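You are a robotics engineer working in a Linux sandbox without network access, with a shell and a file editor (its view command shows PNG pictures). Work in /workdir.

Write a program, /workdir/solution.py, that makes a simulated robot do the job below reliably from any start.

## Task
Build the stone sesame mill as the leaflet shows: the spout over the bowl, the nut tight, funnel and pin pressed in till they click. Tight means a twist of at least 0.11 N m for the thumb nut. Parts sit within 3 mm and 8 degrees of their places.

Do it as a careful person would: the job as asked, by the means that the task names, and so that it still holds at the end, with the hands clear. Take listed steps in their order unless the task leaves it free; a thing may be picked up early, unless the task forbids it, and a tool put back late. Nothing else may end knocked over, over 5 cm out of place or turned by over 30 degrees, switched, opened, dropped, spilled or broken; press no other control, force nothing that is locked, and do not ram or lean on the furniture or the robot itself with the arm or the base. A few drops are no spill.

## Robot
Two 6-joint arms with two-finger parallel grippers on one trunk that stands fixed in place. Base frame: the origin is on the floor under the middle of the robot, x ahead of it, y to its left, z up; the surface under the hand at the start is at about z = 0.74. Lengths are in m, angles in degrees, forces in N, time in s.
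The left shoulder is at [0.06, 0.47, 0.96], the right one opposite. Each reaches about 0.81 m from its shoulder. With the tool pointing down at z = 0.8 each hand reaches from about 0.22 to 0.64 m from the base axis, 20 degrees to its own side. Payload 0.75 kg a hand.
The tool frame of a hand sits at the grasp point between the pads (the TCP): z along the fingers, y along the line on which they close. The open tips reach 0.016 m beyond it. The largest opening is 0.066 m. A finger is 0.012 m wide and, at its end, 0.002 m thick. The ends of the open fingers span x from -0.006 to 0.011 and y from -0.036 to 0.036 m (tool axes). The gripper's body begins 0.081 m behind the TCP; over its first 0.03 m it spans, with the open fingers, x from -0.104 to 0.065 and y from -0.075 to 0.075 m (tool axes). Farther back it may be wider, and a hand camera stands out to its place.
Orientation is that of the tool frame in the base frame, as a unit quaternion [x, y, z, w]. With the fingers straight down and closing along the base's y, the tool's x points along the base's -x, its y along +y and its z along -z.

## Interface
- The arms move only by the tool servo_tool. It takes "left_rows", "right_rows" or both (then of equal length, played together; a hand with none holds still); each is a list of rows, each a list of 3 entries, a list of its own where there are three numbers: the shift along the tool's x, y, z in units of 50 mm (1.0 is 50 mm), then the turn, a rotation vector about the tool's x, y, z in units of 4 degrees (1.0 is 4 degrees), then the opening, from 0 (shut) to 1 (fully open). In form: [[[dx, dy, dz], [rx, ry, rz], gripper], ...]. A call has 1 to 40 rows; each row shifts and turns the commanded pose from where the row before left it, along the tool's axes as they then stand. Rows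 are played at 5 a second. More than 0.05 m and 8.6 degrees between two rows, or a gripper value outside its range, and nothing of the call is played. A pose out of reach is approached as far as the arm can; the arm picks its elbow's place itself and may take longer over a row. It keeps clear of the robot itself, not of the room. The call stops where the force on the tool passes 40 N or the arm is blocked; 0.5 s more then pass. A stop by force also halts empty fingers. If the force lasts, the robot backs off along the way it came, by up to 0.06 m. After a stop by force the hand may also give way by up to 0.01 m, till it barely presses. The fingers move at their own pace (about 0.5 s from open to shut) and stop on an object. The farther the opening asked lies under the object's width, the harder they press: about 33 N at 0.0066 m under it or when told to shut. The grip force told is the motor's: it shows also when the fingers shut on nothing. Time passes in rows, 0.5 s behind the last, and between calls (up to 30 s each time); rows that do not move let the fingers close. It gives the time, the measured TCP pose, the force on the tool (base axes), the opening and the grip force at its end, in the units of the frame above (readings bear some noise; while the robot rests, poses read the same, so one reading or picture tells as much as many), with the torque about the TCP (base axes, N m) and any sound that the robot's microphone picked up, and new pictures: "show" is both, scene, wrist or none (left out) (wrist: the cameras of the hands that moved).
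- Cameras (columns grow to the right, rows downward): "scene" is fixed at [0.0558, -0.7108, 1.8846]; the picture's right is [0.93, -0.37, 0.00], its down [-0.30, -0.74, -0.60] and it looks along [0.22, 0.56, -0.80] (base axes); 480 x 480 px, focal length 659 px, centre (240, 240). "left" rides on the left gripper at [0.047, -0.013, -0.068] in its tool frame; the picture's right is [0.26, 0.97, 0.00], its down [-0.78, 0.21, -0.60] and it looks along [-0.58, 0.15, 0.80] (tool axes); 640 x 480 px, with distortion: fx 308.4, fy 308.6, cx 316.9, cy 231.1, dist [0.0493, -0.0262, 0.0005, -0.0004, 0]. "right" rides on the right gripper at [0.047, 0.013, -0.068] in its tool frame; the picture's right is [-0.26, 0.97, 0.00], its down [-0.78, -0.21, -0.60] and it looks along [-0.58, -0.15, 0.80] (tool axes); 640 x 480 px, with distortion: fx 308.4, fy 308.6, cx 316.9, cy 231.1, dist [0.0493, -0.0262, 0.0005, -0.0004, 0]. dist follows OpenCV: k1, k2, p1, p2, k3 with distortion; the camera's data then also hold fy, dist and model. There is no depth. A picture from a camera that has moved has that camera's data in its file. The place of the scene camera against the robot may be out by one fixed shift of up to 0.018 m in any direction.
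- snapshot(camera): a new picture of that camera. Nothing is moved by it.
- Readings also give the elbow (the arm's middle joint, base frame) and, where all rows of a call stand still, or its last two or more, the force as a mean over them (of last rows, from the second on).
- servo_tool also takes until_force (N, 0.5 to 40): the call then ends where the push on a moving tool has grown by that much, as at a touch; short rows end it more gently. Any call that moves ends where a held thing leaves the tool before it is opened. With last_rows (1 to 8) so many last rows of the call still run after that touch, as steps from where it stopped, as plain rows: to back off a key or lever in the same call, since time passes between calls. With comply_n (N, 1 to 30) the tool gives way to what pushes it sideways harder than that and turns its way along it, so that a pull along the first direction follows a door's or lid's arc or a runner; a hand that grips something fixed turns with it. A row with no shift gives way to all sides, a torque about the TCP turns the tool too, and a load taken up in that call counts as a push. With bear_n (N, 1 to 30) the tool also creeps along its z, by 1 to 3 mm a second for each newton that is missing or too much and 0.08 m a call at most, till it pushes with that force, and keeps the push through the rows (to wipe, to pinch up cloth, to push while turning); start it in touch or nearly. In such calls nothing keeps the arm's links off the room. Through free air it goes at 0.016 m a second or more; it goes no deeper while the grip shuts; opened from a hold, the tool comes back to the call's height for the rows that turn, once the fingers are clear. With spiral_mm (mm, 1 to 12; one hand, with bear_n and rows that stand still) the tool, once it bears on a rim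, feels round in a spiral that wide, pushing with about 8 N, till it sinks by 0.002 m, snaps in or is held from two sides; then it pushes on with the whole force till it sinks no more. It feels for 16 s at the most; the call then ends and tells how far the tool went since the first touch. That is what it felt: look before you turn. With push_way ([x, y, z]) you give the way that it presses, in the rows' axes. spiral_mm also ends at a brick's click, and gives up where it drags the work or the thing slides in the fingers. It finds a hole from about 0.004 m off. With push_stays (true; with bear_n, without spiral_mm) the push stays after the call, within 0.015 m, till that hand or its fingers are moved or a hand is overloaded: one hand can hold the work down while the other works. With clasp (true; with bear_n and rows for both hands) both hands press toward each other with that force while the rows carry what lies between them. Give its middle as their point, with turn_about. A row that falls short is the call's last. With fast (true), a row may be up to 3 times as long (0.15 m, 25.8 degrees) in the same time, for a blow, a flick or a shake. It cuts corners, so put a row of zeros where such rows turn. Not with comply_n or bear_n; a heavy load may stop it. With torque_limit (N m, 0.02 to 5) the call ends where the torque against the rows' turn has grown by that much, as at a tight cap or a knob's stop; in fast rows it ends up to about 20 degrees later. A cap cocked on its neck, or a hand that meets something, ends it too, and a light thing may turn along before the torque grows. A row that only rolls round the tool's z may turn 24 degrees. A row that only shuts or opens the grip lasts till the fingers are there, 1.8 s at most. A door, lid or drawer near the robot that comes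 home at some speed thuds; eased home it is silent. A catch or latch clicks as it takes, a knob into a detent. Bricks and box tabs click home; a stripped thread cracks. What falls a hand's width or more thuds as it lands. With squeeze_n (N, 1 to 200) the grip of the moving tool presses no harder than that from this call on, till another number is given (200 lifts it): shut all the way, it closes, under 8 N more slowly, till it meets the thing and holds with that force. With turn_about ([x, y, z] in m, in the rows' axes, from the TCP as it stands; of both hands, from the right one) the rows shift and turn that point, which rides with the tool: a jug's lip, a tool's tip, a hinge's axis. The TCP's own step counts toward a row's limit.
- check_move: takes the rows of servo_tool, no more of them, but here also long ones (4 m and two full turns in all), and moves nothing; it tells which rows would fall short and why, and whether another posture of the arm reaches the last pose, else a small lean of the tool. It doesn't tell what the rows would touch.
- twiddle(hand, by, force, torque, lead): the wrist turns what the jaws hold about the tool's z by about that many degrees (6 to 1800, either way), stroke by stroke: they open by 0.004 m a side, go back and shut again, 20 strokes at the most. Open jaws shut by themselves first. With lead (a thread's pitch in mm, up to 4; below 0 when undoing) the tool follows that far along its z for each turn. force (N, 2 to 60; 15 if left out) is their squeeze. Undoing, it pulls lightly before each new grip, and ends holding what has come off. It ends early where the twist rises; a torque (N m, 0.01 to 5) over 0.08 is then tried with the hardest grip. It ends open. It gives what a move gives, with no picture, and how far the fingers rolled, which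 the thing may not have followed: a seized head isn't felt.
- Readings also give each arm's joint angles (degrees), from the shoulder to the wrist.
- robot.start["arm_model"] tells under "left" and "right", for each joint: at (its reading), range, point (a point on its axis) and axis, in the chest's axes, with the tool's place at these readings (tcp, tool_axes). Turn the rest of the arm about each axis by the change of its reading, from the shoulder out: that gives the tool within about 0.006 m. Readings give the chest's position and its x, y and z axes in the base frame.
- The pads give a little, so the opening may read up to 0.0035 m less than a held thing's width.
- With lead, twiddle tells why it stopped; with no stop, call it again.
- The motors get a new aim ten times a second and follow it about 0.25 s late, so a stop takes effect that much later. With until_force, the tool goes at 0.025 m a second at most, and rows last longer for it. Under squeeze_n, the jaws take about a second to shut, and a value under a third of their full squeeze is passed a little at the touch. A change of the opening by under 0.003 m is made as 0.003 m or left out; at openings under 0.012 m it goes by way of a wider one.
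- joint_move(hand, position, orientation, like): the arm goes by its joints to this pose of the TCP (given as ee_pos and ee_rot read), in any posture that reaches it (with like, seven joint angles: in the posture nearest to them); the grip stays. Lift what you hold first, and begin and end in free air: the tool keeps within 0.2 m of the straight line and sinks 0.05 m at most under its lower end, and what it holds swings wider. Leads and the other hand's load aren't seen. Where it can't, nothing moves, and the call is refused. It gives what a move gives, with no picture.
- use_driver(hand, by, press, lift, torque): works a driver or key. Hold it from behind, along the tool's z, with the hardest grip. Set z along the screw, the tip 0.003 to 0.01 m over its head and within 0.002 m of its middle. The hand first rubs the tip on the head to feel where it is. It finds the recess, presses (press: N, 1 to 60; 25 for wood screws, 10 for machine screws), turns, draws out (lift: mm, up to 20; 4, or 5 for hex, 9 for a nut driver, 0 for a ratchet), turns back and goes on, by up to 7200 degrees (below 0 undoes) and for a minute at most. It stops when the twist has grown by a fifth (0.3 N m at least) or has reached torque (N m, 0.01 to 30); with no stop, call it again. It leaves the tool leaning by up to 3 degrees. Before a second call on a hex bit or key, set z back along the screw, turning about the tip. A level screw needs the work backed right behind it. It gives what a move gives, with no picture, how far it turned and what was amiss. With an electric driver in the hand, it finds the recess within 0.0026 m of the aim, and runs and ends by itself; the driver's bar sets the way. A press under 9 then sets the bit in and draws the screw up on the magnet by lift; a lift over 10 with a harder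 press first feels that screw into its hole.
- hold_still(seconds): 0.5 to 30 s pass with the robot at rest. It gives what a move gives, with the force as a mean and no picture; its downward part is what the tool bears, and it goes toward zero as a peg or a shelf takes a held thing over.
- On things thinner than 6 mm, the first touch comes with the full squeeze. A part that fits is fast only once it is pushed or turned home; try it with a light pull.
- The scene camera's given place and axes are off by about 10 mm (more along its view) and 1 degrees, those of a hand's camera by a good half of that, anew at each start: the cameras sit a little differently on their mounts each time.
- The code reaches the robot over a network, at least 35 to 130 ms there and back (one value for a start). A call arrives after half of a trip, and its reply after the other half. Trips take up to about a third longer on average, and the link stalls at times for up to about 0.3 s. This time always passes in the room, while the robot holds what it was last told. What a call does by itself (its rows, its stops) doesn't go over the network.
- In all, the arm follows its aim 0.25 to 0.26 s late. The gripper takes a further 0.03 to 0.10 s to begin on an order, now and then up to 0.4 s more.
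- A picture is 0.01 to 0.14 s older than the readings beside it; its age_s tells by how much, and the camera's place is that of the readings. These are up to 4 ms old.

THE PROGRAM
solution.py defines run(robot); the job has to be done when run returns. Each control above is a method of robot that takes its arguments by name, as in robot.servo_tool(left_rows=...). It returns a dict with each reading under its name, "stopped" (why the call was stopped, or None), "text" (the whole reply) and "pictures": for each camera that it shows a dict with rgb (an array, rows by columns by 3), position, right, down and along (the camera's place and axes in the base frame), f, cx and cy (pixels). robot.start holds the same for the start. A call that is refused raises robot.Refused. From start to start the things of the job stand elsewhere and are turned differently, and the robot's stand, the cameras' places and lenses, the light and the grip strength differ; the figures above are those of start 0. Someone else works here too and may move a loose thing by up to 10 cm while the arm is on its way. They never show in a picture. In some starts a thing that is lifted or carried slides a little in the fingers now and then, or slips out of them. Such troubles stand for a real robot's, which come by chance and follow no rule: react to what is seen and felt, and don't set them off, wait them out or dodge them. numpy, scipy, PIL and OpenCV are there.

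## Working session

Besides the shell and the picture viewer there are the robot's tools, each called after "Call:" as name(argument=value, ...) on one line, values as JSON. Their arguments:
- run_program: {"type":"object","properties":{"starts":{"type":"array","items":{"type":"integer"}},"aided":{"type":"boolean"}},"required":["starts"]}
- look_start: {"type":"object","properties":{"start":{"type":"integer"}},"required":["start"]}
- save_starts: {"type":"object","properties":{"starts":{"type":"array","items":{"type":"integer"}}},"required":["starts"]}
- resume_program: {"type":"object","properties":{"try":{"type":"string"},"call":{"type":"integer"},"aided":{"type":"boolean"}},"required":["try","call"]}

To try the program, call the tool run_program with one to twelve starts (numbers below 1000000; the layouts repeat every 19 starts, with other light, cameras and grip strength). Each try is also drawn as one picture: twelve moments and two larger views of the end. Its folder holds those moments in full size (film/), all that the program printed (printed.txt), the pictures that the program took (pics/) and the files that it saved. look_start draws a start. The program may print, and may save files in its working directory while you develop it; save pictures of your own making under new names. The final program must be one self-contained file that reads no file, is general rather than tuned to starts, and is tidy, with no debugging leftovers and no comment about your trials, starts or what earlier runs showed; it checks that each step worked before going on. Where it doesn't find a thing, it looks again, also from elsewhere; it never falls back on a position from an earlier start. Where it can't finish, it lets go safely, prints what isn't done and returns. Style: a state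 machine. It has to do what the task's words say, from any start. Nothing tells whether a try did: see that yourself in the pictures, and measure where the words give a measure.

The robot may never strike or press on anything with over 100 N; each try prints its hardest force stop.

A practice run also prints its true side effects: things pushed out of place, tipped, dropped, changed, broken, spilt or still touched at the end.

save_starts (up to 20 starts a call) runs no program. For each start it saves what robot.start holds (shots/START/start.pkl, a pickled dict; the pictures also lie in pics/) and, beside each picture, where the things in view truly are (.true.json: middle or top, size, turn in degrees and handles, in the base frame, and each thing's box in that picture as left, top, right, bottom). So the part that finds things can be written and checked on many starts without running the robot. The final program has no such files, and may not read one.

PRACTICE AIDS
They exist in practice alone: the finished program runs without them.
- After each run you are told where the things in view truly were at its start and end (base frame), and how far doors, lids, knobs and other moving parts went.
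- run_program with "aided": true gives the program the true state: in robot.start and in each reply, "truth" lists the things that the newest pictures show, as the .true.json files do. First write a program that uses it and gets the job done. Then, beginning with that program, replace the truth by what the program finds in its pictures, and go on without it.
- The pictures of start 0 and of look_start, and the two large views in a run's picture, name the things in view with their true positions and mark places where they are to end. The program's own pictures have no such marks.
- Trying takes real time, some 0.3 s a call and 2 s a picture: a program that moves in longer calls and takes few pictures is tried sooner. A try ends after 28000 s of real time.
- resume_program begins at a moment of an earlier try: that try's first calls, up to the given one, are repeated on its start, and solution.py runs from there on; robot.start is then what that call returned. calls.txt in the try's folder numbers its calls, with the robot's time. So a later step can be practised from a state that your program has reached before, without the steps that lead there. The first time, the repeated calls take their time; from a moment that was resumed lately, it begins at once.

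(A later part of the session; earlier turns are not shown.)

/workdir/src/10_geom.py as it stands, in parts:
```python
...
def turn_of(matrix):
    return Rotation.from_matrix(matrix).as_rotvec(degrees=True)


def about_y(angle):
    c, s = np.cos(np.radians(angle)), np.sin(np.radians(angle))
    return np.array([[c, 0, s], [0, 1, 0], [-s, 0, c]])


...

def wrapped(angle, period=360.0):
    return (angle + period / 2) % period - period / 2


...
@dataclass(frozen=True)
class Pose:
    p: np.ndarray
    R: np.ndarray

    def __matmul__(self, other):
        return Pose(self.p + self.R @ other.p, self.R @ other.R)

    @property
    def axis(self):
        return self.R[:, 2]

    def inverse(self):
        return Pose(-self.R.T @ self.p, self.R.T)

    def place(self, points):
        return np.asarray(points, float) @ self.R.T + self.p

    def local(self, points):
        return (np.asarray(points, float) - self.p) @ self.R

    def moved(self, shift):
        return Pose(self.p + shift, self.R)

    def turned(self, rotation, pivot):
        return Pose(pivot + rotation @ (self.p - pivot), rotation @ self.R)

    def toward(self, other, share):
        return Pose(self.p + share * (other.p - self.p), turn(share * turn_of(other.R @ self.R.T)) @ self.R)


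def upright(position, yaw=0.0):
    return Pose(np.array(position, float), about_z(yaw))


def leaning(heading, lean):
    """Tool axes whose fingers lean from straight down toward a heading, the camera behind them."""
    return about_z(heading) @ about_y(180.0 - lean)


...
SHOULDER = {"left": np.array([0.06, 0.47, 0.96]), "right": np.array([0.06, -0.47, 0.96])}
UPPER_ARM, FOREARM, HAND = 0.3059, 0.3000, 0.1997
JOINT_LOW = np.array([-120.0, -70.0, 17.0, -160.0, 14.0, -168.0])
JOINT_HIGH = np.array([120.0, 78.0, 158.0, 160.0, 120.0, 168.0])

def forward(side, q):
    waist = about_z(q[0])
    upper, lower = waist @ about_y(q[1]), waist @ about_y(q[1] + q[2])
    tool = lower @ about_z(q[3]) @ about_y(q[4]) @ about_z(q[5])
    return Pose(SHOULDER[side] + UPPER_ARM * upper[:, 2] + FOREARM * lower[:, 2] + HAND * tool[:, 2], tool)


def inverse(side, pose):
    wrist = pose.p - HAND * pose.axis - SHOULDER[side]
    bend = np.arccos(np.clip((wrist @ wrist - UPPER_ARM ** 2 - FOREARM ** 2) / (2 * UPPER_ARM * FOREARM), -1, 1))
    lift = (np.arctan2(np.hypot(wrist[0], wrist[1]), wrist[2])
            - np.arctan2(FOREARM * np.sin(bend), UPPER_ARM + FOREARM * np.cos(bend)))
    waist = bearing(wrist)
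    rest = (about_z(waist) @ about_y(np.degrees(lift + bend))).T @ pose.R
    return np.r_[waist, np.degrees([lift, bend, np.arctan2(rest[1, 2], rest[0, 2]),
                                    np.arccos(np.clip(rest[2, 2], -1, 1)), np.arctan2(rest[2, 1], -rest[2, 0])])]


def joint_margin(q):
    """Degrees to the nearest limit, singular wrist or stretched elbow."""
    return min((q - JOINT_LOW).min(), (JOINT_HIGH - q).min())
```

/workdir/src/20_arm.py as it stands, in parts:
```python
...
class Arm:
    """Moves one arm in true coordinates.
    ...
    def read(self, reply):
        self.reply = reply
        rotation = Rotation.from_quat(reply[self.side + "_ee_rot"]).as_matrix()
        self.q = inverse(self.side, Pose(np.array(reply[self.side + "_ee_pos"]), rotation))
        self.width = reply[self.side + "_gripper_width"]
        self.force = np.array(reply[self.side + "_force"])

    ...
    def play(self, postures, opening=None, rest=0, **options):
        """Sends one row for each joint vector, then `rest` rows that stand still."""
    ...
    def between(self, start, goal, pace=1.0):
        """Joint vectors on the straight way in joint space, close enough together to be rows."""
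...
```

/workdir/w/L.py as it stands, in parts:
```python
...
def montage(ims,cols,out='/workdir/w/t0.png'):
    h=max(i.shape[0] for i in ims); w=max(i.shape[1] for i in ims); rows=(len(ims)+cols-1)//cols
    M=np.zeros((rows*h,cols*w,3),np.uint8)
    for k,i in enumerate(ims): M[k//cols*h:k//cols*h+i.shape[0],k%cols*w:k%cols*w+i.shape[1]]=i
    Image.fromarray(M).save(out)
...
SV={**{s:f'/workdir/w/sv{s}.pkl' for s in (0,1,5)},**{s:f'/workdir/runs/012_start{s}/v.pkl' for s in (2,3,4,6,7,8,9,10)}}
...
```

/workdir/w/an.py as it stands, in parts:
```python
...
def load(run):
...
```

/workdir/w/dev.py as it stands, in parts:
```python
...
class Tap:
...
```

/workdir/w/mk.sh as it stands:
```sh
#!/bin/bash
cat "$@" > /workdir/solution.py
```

View /workdir/start0/pics/000_scene.png

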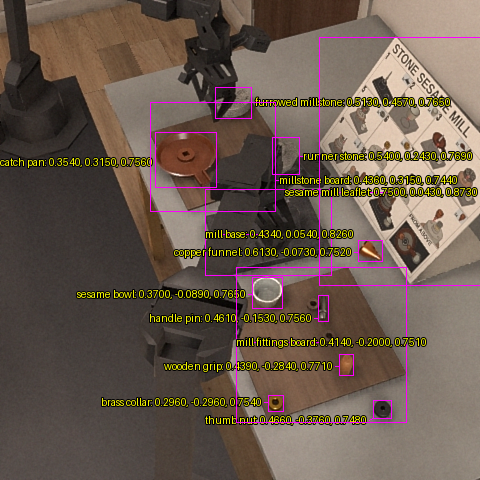

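```bash
cd /workdir; cat > w/e3.py <<'E'
def run(robot):
    robot=Tap(robot); arms=[Arm(robot,s) for s in('left','right')]; out=[]
    PARK=inverse('left',Pose(np.array([0.28,0.55,1.1]),leaning(10,0))); M=np.array([-1,1,1,-1,1,-1])
    arms[1].play(arms[1].between(arms[1].aim,PARK*M))
    for A in arms:
        m=M if A.side=='right' else 1
        for pos,h,l in (((0.45,0.0,1.0),-40,38),((0.35,0.3,0.9),10,10)):
            q0=inverse('left',Pose(np.array(pos),leaning(h,l)))*m
            A.play(A.between(A.aim,q0),rest=2)
            st=np.array([.1,.2,.25,.4,.4,.5])
            k=0
            for d in [1]*8+[-1]*12+[1]*10:
                k+=d; A.play([q0+st*k],rest=0)
                out.append((A.side,A.aim.copy(),A.q.copy(),A.force.copy(),np.array(A.reply[A.side+'_moment']),A.reply['time']))
            A.read(robot.hold_still(seconds=5))
            out.append((A.side,A.aim.copy(),A.q.copy(),A.force.copy(),np.array(A.reply[A.side+'_moment']),A.reply['time']))
        A.play(A.between(A.aim,PARK*m))
    pickle.dump(out,open('fr.pkl','wb'))
E
w/mk.sh src/*.py w/dev.py w/e3.py; python -c "import solution"
```

```text
(no output)
```

Call:
run_program(starts=[3,8], aided=true)

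```text
start 3: the program ran to its end; ended at 142 s after 131 calls; force stops 0; side effects: none; picture: runs/013_start3/film.png
truly, at the start (base frame, m): mill base middle [0.42, 0.008, 0.826], turned -89.0 degrees; sesame bowl middle [0.26, 0.041, 0.757], turned -34.0 degrees; catch pan middle [0.325, 0.344, 0.756], turned -91.0 degrees; furrowed millstone middle [0.533, 0.381, 0.764], turned -166.0 degrees; runner stone middle [0.491, 0.231, 0.769], turned 93.0 degrees; brass collar middle [0.484, -0.178, 0.754], turned 14.0 degrees; wooden grip middle [0.454, -0.367, 0.771], turned 6.0 degrees; thumb nut middle [0.272, -0.042, 0.748], turned 12.0 degrees; copper funnel middle [0.27, -0.095, 0.752], turned 47.0 degrees; handle pin middle [0.379, -0.287, 0.756], turned -44.0 degrees; mill fittings board middle [0.405, -0.265, 0.751], turned -90.0 degrees; millstone board middle [0.376, 0.332, 0.744], turned -91.0 degrees; sesame mill leaflet middle [0.693, 0.034, 0.873], turned -96.0 degrees
truly, at the end (base frame, m): mill base middle [0.42, 0.008, 0.826], turned -89.0 degrees; sesame bowl middle [0.26, 0.041, 0.757], turned -34.0 degrees; catch pan middle [0.325, 0.344, 0.756], turned -91.0 degrees; furrowed millstone middle [0.533, 0.381, 0.764], turned -166.0 degrees; runner stone middle [0.491, 0.231, 0.769], turned 93.0 degrees; brass collar middle [0.484, -0.178, 0.754], turned 14.0 degrees; wooden grip middle [0.454, -0.367, 0.771], turned 6.0 degrees; thumb nut middle [0.272, -0.042, 0.748], turned 12.0 degrees; copper funnel middle [0.27, -0.095, 0.752], turned 47.0 degrees; handle pin middle [0.379, -0.287, 0.756], turned -44.0 degrees; blue tea bowl middle [0.373, -0.688, 0.763], turned -90.0 degrees; millstone board middle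 [0.376, 0.332, 0.744], turned -91.0 degrees

start 8: the program ran to its end; ended at 139 s after 131 calls; force stops 0; side effects: none; picture: runs/013_start8/film.png
truly, at the start (base frame, m): mill base middle [0.462, -0.03, 0.826], turned 167.0 degrees; sesame bowl middle [0.346, -0.261, 0.765], turned -137.0 degrees; catch pan middle [0.376, 0.28, 0.756], turned -82.0 degrees; runner stone middle [0.513, 0.226, 0.769], turned -82.0 degrees; brass collar middle [0.53, -0.257, 0.754], turned 71.0 degrees; wooden grip middle [0.507, -0.384, 0.771], turned 80.0 degrees; thumb nut middle [0.38, -0.353, 0.756], turned -74.0 degrees; copper funnel middle [0.344, -0.424, 0.76], turned -30.0 degrees; handle pin middle [0.46, -0.366, 0.756], turned 11.0 degrees; millstone board middle [0.429, 0.277, 0.744], turned -82.0 degrees; mill fittings board middle [0.456, -0.319, 0.751], turned -83.0 degrees
truly, at the end (base frame, m): mill base middle [0.462, -0.03, 0.826], turned 167.0 degrees; sesame bowl middle [0.346, -0.261, 0.765], turned -137.0 degrees; catch pan middle [0.376, 0.28, 0.756], turned -82.0 degrees; furrowed millstone middle [0.53, 0.411, 0.766], turned -68.0 degrees; runner stone middle [0.513, 0.226, 0.769], turned -82.0 degrees; brass collar middle [0.53, -0.257, 0.754], turned 71.0 degrees; wooden grip middle [0.507, -0.384, 0.771], turned 80.0 degrees; thumb nut middle [0.38, -0.353, 0.756], turned -74.0 degrees; copper funnel middle [0.344, -0.424, 0.76], turned -30.0 degrees; handle pin middle [0.46, -0.366, 0.756], turned 11.0 degrees; blue tea bowl middle [0.423, -0.738, 0.763], turned -90.0 degrees
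```

```bash
cd /workdir; export OMP_NUM_THREADS=1; cat > w/t.py <<'E'
exec(open('w/L.py').read())
def jac(side,q):
    P=forward(side,q); J=[]
    for e in np.eye(6):
        N=forward(side,q+e*1e-3); J.append(np.r_[N.p-P.p,np.radians(turn_of(N.R@P.R.T))]/np.radians(1e-3))
    return np.array(J).T
for s in (3,8):
    D=pickle.load(open(f'runs/013_start{s}/fr.pkl','rb'))
    for b in range(4):
        d=D[b*31:(b+1)*31]; lag=np.array([x[1]-x[2] for x in d]); tau=np.array([jac(x[0],x[2]).T@np.r_[x[3],x[4]] for x in d])
        if s==3 and b==0:
            for l,t,x in zip(lag,tau,d): print(l.round(2),t.round(2),x[5])
        up=lag[[6,7,28,29]].mean(0); dn=lag[[18,19]].mean(0)
        K=[np.polyfit(lag[:,j],tau[:,j],1) for j in range(6)]
        print(s,d[0][0],'centre',((up+dn)/2).round(2),'delta',((up-dn)/2).round(2),'K/deg',-np.array([k[0] for k in K]).round(3),'zero',np.array([-k[1]/k[0] for k in K]).round(2))
E
python w/t.py
```

```text
[ 0.04  0.29  0.22  0.07 -0.26  0.12] [-0.05 -2.31 -1.19 -0.06  0.02 -0.09] 6.6
[ 0.14  0.3   0.3   0.14  0.07 -0.08] [ 0.61 -1.97 -1.11  0.08 -0.33 -0.11] 7.5
[ 0.17  0.25  0.36 -0.09  0.03  0.22] [-0.16 -2.4  -1.31 -0.07 -0.34 -0.09] 8.3
[ 0.12  0.19  0.32  0.19 -0.17  0.2 ] [ 0.11 -0.77  0.27 -0.11  0.3  -0.07] 9.1
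[ 0.11  0.23  0.39  0.28 -0.02 -0.1 ] [ 0.16 -1.54 -1.24 -0.01 -0.48 -0.09] 9.9
[ 0.22  0.35  0.32 -0.08  0.08  0.54] [ 0.47 -2.88 -2.05  0.12 -0.67 -0.11] 10.7
[ 0.17  0.28  0.49  0.02 -0.32  0.17] [-0.07 -1.63 -1.03 -0.04 -0.41 -0.08] 11.5
[ 0.2   0.34  0.35 -0.25 -0.05  0.46] [-0.43 -2.15 -1.31 -0.1  -0.47 -0.05] 12.3
[ 0.04  0.07  0.06  0.31 -0.4  -0.48] [ 0.41  1.12  3.54 -0.07  2.11  0.04] 13.1
[-0.03 -0.14 -0.07  0.04 -0.63 -0.24] [-0.14  1.84  3.78 -0.22  2.23  0.04] 14.0
[-0.14 -0.38 -0.14 -0.28 -0.8  -0.02] [0.51 1.53 2.86 0.02 1.83 0.06] 14.8
[-0.15 -0.53 -0.4  -0.12 -0.41 -0.15] [0.6  2.35 2.91 0.08 1.56 0.15] 15.6
[-0.29 -0.77 -0.32  0.47 -0.65 -0.83] [0.1  2.55 2.43 0.02 1.13 0.1 ] 16.4
[-0.06 -0.89 -0.23 -0.24 -0.64 -0.01] [ 0.3   2.67  2.34 -0.2   0.98 -0.05] 17.3
[-0.14 -1.1  -0.29 -0.14 -0.42 -0.22] [-0.4   2.24  0.79  0.    0.06  0.12] 18.1
[-0.22 -1.25 -0.61  0.05 -0.26 -0.58] [0.57 3.4  1.36 0.13 0.14 0.08] 18.9
[-0.09 -1.37 -0.44 -0.43 -0.41  0.23] [-0.1   3.52  1.25 -0.12 -0.03  0.01] 19.7
[-0.16 -1.39 -0.45 -0.26 -0.39 -0.19] [-0.04  3.23  1.01  0.01 -0.08  0.06] 20.5
[-0.19 -1.4  -0.29 -0.01 -0.42 -0.29] [ 0.05  2.76 -0.52  0.06 -1.05  0.03] 21.4
[-0.19 -1.33 -0.4   0.01 -0.25 -0.33] [ 0.02  2.2  -0.59  0.12 -0.92  0.07] 22.3
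[-0.1  -1.06 -0.24 -0.02  0.22  0.37] [ 0.25 -0.02 -3.8   0.12 -2.63 -0.09] 23.1
[ 0.04 -0.9   0.13  0.05 -0.05  0.54] [-0.41  0.64 -1.65 -0.18 -1.59 -0.1 ] 23.9
[ 0.12 -0.66  0.25  0.14 -0.4   0.03] [-0.22  1.11 -0.13 -0.2  -0.64 -0.1 ] 24.7
[ 0.05 -0.42  0.36  0.34 -0.15  0.1 ] [ 0.39 -0.37 -1.77  0.09 -1.29 -0.06] 25.6
[ 0.12 -0.24 -0.09  0.15  0.1   0.2 ] [-0.1  -0.24 -1.03 -0.07 -0.82 -0.09] 26.5
[ 0.13  0.01 -0.1   0.09  0.2   0.2 ] [-0.33 -1.5  -2.62  0.02 -1.38 -0.06] 27.3
[ 0.03  0.14  0.17  0.54  0.25 -0.  ] [-0.15 -1.03 -0.89 -0.09 -0.52 -0.08] 28.1
[ 0.09  0.22  0.2   0.38 -0.17 -0.14] [ 0.07 -0.97  0.53 -0.16  0.54 -0.1 ] 28.9
[ 0.11  0.14  0.51  0.13 -0.38  0.19] [ 0.24 -1.    0.17 -0.11  0.29 -0.13] 29.8
[0.18 0.39 0.2  0.15 0.12 0.02] [-0.21 -1.75 -1.25 -0.12 -0.55 -0.11] 30.6
[ 0.18  0.24  0.19  0.06 -0.07  0.11] [ 0.25 -1.38 -0.81 -0.01 -0.27 -0.1 ] 36.2
3 left centre [-0.01 -0.54  0.02  0.01 -0.24 -0.05] delta [0.18 0.82 0.36 0.01 0.09 0.26] K/deg [0.418 2.777 2.47  0.019 2.809 0.179] zero [ 0.2  -0.25  0.01 -1.81 -0.25 -0.18]
3 left centre [ 0.08 -0.12 -0.14  0.24  0.17 -0.11] delta [0.13 0.52 0.44 0.25 0.19 0.12] K/deg [0.291 2.774 3.169 0.308 2.173 0.174] zero [-0.11 -0.   -0.23  0.3   0.1  -0.09]
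3 right centre [-0.01 -0.63  0.15 -0.01 -0.39 -0.05] delta [0.14 0.84 0.35 0.13 0.15 0.04] K/deg [0.248 2.507 3.665 0.274 1.691 0.149] zero [-0.04 -0.39  0.31  0.   -0.42 -0.  ]
3 right centre [-0.06  0.05 -0.01 -0.42 -0.2   0.07] delta [0.08 0.57 0.27 0.17 0.28 0.13] K/deg [0.26  2.323 3.712 0.848 1.937 0.174] zero [-0.02  0.18 -0.02 -0.43 -0.32  0.07]
8 left centre [-0.11 -0.71  0.26  0.3  -0.37 -0.31] delta [0.16 0.88 0.35 0.18 0.22 0.17] K/deg [-0.412  2.418  0.529  0.12   1.139  0.126] zero [-0.46 -0.4  -0.31  0.46 -0.51 -0.5 ]
8 left centre [-0.02 -0.2   0.19  0.48  0.08 -0.3 ] delta [0.12 0.64 0.16 0.16 0.39 0.14] K/deg [-0.114  2.549  3.662  0.305  0.796  0.128] zero [ 0.18 -0.08  0.03  0.44 -0.29 -0.48]
8 right centre [-0.04 -0.86  0.45  0.34 -0.62 -0.26] delta [0.17 0.94 0.25 0.08 0.38 0.23] K/deg [-0.008  2.317  3.996  0.25   1.155  0.198] zero [10.67 -0.44  0.34  0.17 -0.42 -0.14]
8 right centre [ 0.01  0.   -0.09 -0.22  0.03  0.04] delta [ 0.02  0.52  0.37  0.17  0.21 -0.05] K/deg [-0.356  2.317  2.897  0.641  1.842  0.143] zero [ 0.04 -0.01 -0.1  -0.15 -0.15  0.12]
```

```bash
cd /workdir; python - <<'E'
exec(open('w/L.py').read())
for s in (0,5):
    S=pickle.load(open(f'shots/{s}/start.pkl','rb'))
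    if s==0: print(S['arm_model']); print([k for k in S])
    for side in('left','right'):
        q=inverse(side,Pose(np.array(S[side+'_ee_pos']),Rotation.from_quat(S[side+'_ee_rot']).as_matrix())); print(side,q.round(2),S[side+'_joint angles'],S[side+'_ee_rot'])
E
head -c 1500 runs/013_start3/calls.txt
```

```text
{'left': {'at': [41.86, 12.24, 0.0, 81.87, -0.01, 86.8, 41.65], 'range': [[-175.0, 175.0], [-104.0, 70.0], [0.0, 0.0], [2.0, 178.0], [-175.0, 175.0], [-105.0, 126.0], [-175.0, 175.0]], 'point': [[0.06, 0.47, -0.048], [0.06, 0.47, 0.0], [0.06, 0.47, 0.0], [0.1507, 0.3887, 0.2806], [0.2993, 0.2556, 0.2662], [0.3736, 0.1891, 0.2591], [0.3724, 0.1902, 0.1543]], 'axis': [[0.0, 0.0, -1.0], [0.6673, 0.7448, 0.0], [0.0, 0.0, 0.0], [0.6673, 0.7448, 0.0], [-0.7429, 0.6656, 0.0716], [0.6673, 0.7448, 0.0001], [0.0118, -0.0107, 0.9999]], 'slides': [False, False, False, False, False, False, False], 'tcp': [0.3713, 0.1912, 0.0594], 'tool_axes': [[-0.9999, 0.0028, 0.011], [0.0029, 0.9999, 0.0107], [-0.011, 0.0107, -0.9999]]}, 'right': {'at': [52.53, 19.18, 0.0, 76.67, 0.08, 85.17, 52.25], 'range': [[-175.0, 175.0], [-104.0, 70.0], [0.0, 0.0], [2.0, 178.0], [-175.0, 175.0], [-105.0, 126.0], [-175.0, 175.0]], 'point': [[0.06, -0.47, -0.048], [0.06, -0.47, 0.0], [0.06, -0.47, 0.0], [0.1542, -0.3471, 0.2638], [0.2752, -0.1892, 0.2434], [0.3357, -0.1103, 0.2332], [0.3345, -0.1116, 0.1285]], 'axis': [[0.0, 0.0, 1.0], [-0.7937, 0.6083, 0.0], [0.0, 0.0, 0.0], [-0.7937, 0.6083, 0.0], [0.6051, 0.7896, -0.1019], [-0.7936, 0.6084, 0.0013], [-0.0118, -0.0133, -0.9998]], 'slides': [False, False, False, False, False, False, False], 'tcp': [0.3334, -0.1129, 0.0335], 'tool_axes': [[-0.9999, -0.0039, 0.0111], [-0.0041, 0.9999, -0.0132], [-0.011, -0.0133, -0.9999]]}}
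['stopped', 'text', 'time', 'left_ee_pos', 'left_ee_rot', 'left_force', 'left_moment', 'left_gripper_width', 'left_finger_force', 'left_joint angles', 'left_elbow', 'right_ee_pos', 'right_ee_rot', 'right_force', 'right_moment', 'right_gripper_width', 'right_finger_force', 'right_joint angles', 'right_elbow', 'chest position', 'chest axes', 'pictures', 'arm_model']
left [-41.87  23.38  70.79   0.05  86.64 -41.64] [41.9, 12.2, 0.0, 81.9, 0.0, 86.8, 41.6] [0.002, 1.0, 0.005, -0.005]
right [52.58 30.39 65.47 -0.03 85.13 52.35] [52.5, 19.2, 0.0, 76.7, 0.1, 85.2, 52.3] [-0.002, 1.0, -0.007, -0.005]
left [-40.01  15.89  76.21   0.07  88.7  -39.9 ] [40.0, 4.7, 0.0, 87.4, 0.0, 88.8, 39.8] [0.001, 1.0, 0.005, -0.005]
right [55.43 43.54 49.93  0.01 87.51 55.2 ] [55.4, 32.3, 0.0, 61.1, 0.1, 87.6, 55.1] [-0.002, 1.0, -0.007, -0.005]
1 3.2 s servo_tool
2 5.8 s servo_tool
3 6.6 s servo_tool
4 7.5 s servo_tool
5 8.3 s servo_tool
6 9.1 s servo_tool
7 9.9 s servo_tool
8 10.7 s servo_tool
9 11.5 s servo_tool
10 12.3 s servo_tool
11 13.1 s servo_tool
12 14.0 s servo_tool
13 14.8 s servo_tool
14 15.6 s servo_tool
15 16.4 s servo_tool
16 17.3 s servo_tool
17 18.1 s servo_tool
18 18.9 s servo_tool
19 19.7 s servo_tool
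20 20.5 s servo_tool
21 21.4 s servo_tool
22 22.3 s servo_tool
23 23.1 s servo_tool
24 23.9 s servo_tool
25 24.7 s servo_tool
26 25.6 s servo_tool
27 26.5 s servo_tool
28 27.3 s servo_tool
29 28.1 s servo_tool
30 28.9 s servo_tool
31 29.8 s servo_tool
32 30.6 s servo_tool
33 36.2 s hold_still
34 38.8 s servo_tool
35 39.6 s servo_tool
36 40.4 s servo_tool
37 41.2 s servo_tool
38 42.0 s servo_tool
39 42.9 s servo_tool
40 43.7 s servo_tool
41 44.5 s servo_tool
42 45.3 s servo_tool
43 46.1 s servo_tool
44 46.9 s servo_tool
45 47.7 s servo_tool
46 48.8 s servo_tool
47 49.6 s servo_tool
48 50.4 s servo_tool
49 51.2 s servo_tool
50 52.0 s servo_tool
51 52.8 s servo_tool
52 53.7 s servo_tool
53 54.5 s servo_tool
54 55.5 s servo_tool
55 56.3 s servo_tool
56 57.1 s servo_tool
57 58.0 s servo_tool
58 58.8 s servo_tool
59 59.6 s servo_tool
60 60.4 s servo_tool
61 61.2 s servo_tool
62 62.2 s servo_tool
63 63.0 s servo_tool
64 63.8 s servo_tool
65 69.5 s hold_still
66 71.7 s servo_tool
67 76.5 s servo_tool
68 77.3 s servo_tool
69 78.1 s servo_tool
70 78.9 s servo_tool
71 79.7 s servo_tool
72 80.5 s servo_tool
73 8
```

```bash
cd /workdir; cp -r src w/src_bak1; python - <<'E'
import re
s=open('src/10_geom.py').read()
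a=s.index('def about_y'); b=s.index('def wrapped')
s=s[:a]+'''def about(axis, angle):
    i, j, matrix = (axis + 1) % 3, (axis + 2) % 3, np.zeros(np.shape(angle) + (3, 3))
    matrix[..., axis, axis] = 1
    matrix[..., i, i] = matrix[..., j, j] = np.cos(np.radians(angle))
    matrix[..., j, i] = np.sin(np.radians(angle))
    matrix[..., i, j] = -matrix[..., j, i]
    return matrix


def about_y(angle):
    return about(1, angle)


def about_z(angle):
    return about(2, angle)


def bearing(v):
    return np.degrees(np.arctan2(v[..., 1], v[..., 0]))


'''+s[b:]
s=s.replace('''class Pose:
    p: np.ndarray
    R: np.ndarray

    def __matmul__(self, other):
        return Pose(self.p + self.R @ other.p, self.R @ other.R)

    @property
    def axis(self):
        return self.R[:, 2]
''','''class Pose:
    """One pose, or a stack of them."""
    p: np.ndarray
    R: np.ndarray

    def __matmul__(self, other):
        return Pose(self.p + (self.R @ other.p[..., None])[..., 0], self.R @ other.R)

    def __getitem__(self, index):
        return Pose(self.p[index], self.R[index])

    @property
    def axis(self):
        return self.R[..., 2]
''')
s=s.replace('''        return np.asarray(points, float) @ self.R.T + self.p
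''','''        return np.asarray(points, float) @ self.R.swapaxes(-1, -2) + (self.p[:, None] if self.p.ndim > 1 else self.p)
''')
a=s.index('def forward')
s=s[:a]+'''def forward(side, q):
    waist, lift, bend, roll, pitch, spin = q.T
    upper, lower = about_z(waist) @ about_y(lift), about_z(waist) @ about_y(lift + bend)
    tool = lower @ about_z(roll) @ about_y(pitch) @ about_z(spin)
    return Pose(SHOULDER[side] + UPPER_ARM * upper[..., 2] + FOREARM * lower[..., 2] + HAND * tool[..., 2], tool)


def inverse(side, pose):
    x, y, z = (pose.p - HAND * pose.axis - SHOULDER[side]).T
    bend = np.arccos(np.clip((x * x + y * y + z * z - UPPER_ARM ** 2 - FOREARM ** 2) / (2 * UPPER_ARM * FOREARM), -1, 1))
    lift = np.arctan2(np.hypot(x, y), z) - np.arctan2(FOREARM * np.sin(bend), UPPER_ARM + FOREARM * np.cos(bend))
    waist = np.arctan2(y, x)
    rest = about_y(-np.degrees(lift + bend)) @ about_z(-np.degrees(waist)) @ pose.R
    return np.degrees([waist, lift, bend, np.arctan2(rest[..., 1, 2], rest[..., 0, 2]),
                       np.arccos(np.clip(rest[..., 2, 2], -1, 1)), np.arctan2(rest[..., 2, 1], -rest[..., 2, 0])]).T


def jacobian(side, q):
    """Shift (m) and turn (radians) of the tool for one radian of each joint, a row for each joint."""
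    pose, nudged = forward(side, q), forward(side, q + np.degrees(1e-5) * np.eye(6))
    return np.c_[nudged.p - pose.p, np.radians(turn_of(nudged.R @ pose.R.T))] / 1e-5


def joint_margin(q):
    """Degrees to the nearest limit, singular wrist or stretched elbow."""
    return np.minimum(q - JOINT_LOW, JOINT_HIGH - q).min(-1)
'''
open('src/10_geom.py','w').write(s)
E
python - <<'E'
exec(open('w/L.py').read())
q=np.array([[10,20,60,10,50,20],[-30,40,50,-40,70,100.]]); P=forward('left',q); print(inverse('left',P), inverse('left',P[0]), jacobian('left',q[0]))
E
sed -n 1,40p w/gt.py; python - <<'E'
import pickle
D=pickle.load(open('/workdir/runs/012_start3/v.pkl','rb'))
for t in D['truth'].values(): print(t)
E
```

```text
[[ 10.  20.  60.  10.  50.  20.]
 [-30.  40.  50. -40.  70. 100.]] [10. 20. 60. 10. 50. 20.] [[-0.1221  0.5396  0.      0.     -0.      1.    ]
 [ 0.2102  0.0371 -0.5526 -0.1736  0.9848 -0.    ]
 [-0.0729 -0.0128 -0.448  -0.1736  0.9848 -0.    ]
 [-0.0307  0.1476  0.0262  0.9698  0.171   0.1736]
 [-0.1306 -0.0004 -0.1511 -0.2007  0.9646  0.171 ]
 [ 0.      0.      0.      0.7293  0.2637 -0.6313]]
# ground-truth poses in each survey's own frame
exec(open('w/L.py').read())
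NAME.update({'mill fittings board':'FITTINGS_BOARD','millstone board':'STONE_BOARD'})
GT={}
for s,f in SV.items():
    arms,V,D=loadviews(f); T=D['truth']; X=[];Y=[]
    for n in ('runner stone','thumb nut','wooden grip','catch pan','furrowed millstone','brass collar'):
        ft,vs,d=truth_fit(n,T[n],V)
        if ft and ft.support>.35: c=ft.pose.place([0,0,globals()[NAME[n]].height/2]); X.append(c-d*MM); Y.append(c)
    X,Y=np.array(X),np.array(Y); A=np.zeros((len(X),3,6)); A[:,:,:3]=np.eye(3)
    for k in range(3): A[:,:,3+k]=np.cross(np.eye(3)[k],X-[.45,0,.75])
    w=np.ones(len(X))
    for it in range(8):
        Aw=(A*w[:,None,None]).reshape(-1,6); x=np.linalg.solve(Aw.T@Aw+np.diag([0,0,0,.003,.02,.003]),Aw.T@((Y-X)*w[:,None]).ravel()); r=np.linalg.norm(A@x-(Y-X),axis=1); w=1/np.sqrt(1+(r/.001)**2)
    R=turn(np.degrees(x[3:])); W=Pose(x[:3]+np.array([.45,0,.75])-R@[.45,0,.75],R); G={}; line=''
    for n,S in NAME.items():
        sh=globals()[S]; t=T[n]; c=np.array(t['centre']); best=None
        if n=='catch pan': c=c-about_z(t['yaw'])[:,0]*.014
        if n=='mill base': c=c-about_z(t['yaw'])[:,0]*.035
        if 'board' in n: c[2]=.741
        c=W.place(c); vs=[v for v in V if sees(v,c*[1,1,0]+[0,0,.76],.45) or 'board' in n]
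        for az in (range(0,360,15) if t['tilt']>3 else [0]):
            R=about_z(az)@about_y(t['tilt'])@about_z(t['yaw']-az) if t['tilt']>3 else about_z(t['yaw']); g=Pose(c-R[:,2]*sh.height/2,R)
            ft=fit_shape(sh,g,in_room(vs),freedom(1,1,.4,.6) if t['tilt']<=3 else freedom(1,1,3,6),searches=1)
            if best is None or ft.support>best.support: best=ft
        G[S]=(best.pose.p,best.pose.R); line+=' %s %.2f/%.1f'%(S[:4],best.support,1e3*np.linalg.norm(best.pose.place([0,0,sh.height/2])-c))
    GT[s]=G; print(s,(x[:3]*1e3).round(1),np.degrees(x[3:]).round(2),line)
pickle.dump(GT,open('w/gt.pkl','wb'))
{'name': 'mill base', 'centre': [0.42, 0.008, 0.826], 'size': [0.23, 0.15, 0.172], 'yaw': -89.0, 'tilt': 0, 'foot_top_z': [0.74, 0.912]}
{'name': 'sesame bowl', 'centre': [0.26, 0.041, 0.757], 'size': [0.058, 0.058, 0.034], 'yaw': -34.0, 'tilt': 0, 'foot_top_z': [0.74, 0.774]}
{'name': 'catch pan', 'centre': [0.325, 0.344, 0.756], 'size': [0.168, 0.14, 0.017], 'yaw': -91.0, 'tilt': 0, 'foot_top_z': [0.748, 0.765]}
{'name': 'furrowed millstone', 'centre': [0.533, 0.381, 0.764], 'size': [0.099, 0.099, 0.036], 'yaw': -166.0, 'tilt': 7, 'foot_top_z': [0.739, 0.789]}
{'name': 'runner stone', 'centre': [0.491, 0.231, 0.769], 'size': [0.1, 0.1, 0.042], 'yaw': 93.0, 'tilt': 0, 'foot_top_z': [0.748, 0.79]}
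{'name': 'brass collar', 'centre': [0.484, -0.178, 0.754], 'size': [0.026, 0.025, 0.012], 'yaw': 14.0, 'tilt': 0, 'foot_top_z': [0.748, 0.76]}
{'name': 'wooden grip', 'centre': [0.454, -0.367, 0.771], 'size': [0.022, 0.022, 0.046], 'yaw': 6.0, 'tilt': 0, 'foot_top_z': [0.748, 0.794]}
{'name': 'thumb nut', 'centre': [0.272, -0.042, 0.748], 'size': [0.03, 0.03, 0.016], 'yaw': 12.0, 'tilt': 0, 'foot_top_z': [0.74, 0.756]}
{'name': 'copper funnel', 'centre': [0.27, -0.095, 0.752], 'size': [0.034, 0.032, 0.044], 'yaw': 47.0, 'tilt': 71, 'foot_top_z': [0.73, 0.775]}
{'name': 'handle pin', 'centre': [0.379, -0.287, 0.756], 'size': [0.018, 0.018, 0.056], 'yaw': -44.0, 'tilt': 96, 'foot_top_z': [0.744, 0.768]}
{'name': 'mill fittings board', 'centre': [0.405, -0.265, 0.751], 'size': [0.25, 0.27, 0.022], 'yaw': -90.0, 'tilt': 0, 'foot_top_z': [0.74, 0.762]}
{'name': 'millstone board', 'centre': [0.376, 0.332, 0.744], 'size': [0.26, 0.27, 0.008], 'yaw': -91.0, 'tilt': 0, 'foot_top_z': [0.74, 0.748]}
{'name': 'sesame mill leaflet', 'centre': [0.693, 0.034, 0.873], 'size': [0.42, 0.193, 0.265], 'yaw': -96.0, 'tilt': 0, 'foot_top_z': [0.74, 1.005]}
{'name': 'blue tea bowl', 'centre': [0.373, -0.688, 0.763], 'size': [0.054, 0.054, 0.046], 'yaw': -90.0, 'tilt': 0, 'foot_top_z': [0.74, 0.786]}
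{'name': 'ringed tea tray', 'centre': [0.5, -0.795, 0.746], 'size': [0.248, 0.136, 0.012], 'yaw': -90.0, 'tilt': 0, 'foot_top_z': [0.74, 0.752]}
{'name': 'tea set leaflet', 'centre': [0.734, -0.82, 0.873], 'size': [0.42, 0.193, 0.265], 'yaw': -90.0, 'tilt': 0, 'foot_top_z': [0.74, 1.005]}
```

```bash
cd /workdir; export OMP_NUM_THREADS=1; cat > w/t.py <<'E'
exec(open('w/L.py').read())
ims=[]
for s in (0,2,3,8):
    D=pickle.load(open(SV[s],'rb')); P=D['points']; t=D['truth']['sesame mill leaflet']; F=upright(t['centre'],t['yaw']); L=F.local(P)
    im=np.full((400,700,3),255,np.uint8)
    for p,l in zip(P,L):
        c=(0,0,0) if abs(l[0])<.21 else (255,0,0)
        cv2.circle(im,(int(150+l[1]*1000),int(200-l[2]*1000)),1,c,-1)
        if p[2]>.77: cv2.circle(im,(int(520-p[1]*200),int(380-p[0]*300)),1,c,-1)
    cv2.line(im,(150-96,200+132),(150+96,200-132),(0,160,0),1); ims.append(im)
montage(ims,2)
E
python w/t.py
```

```text
(no output)
```

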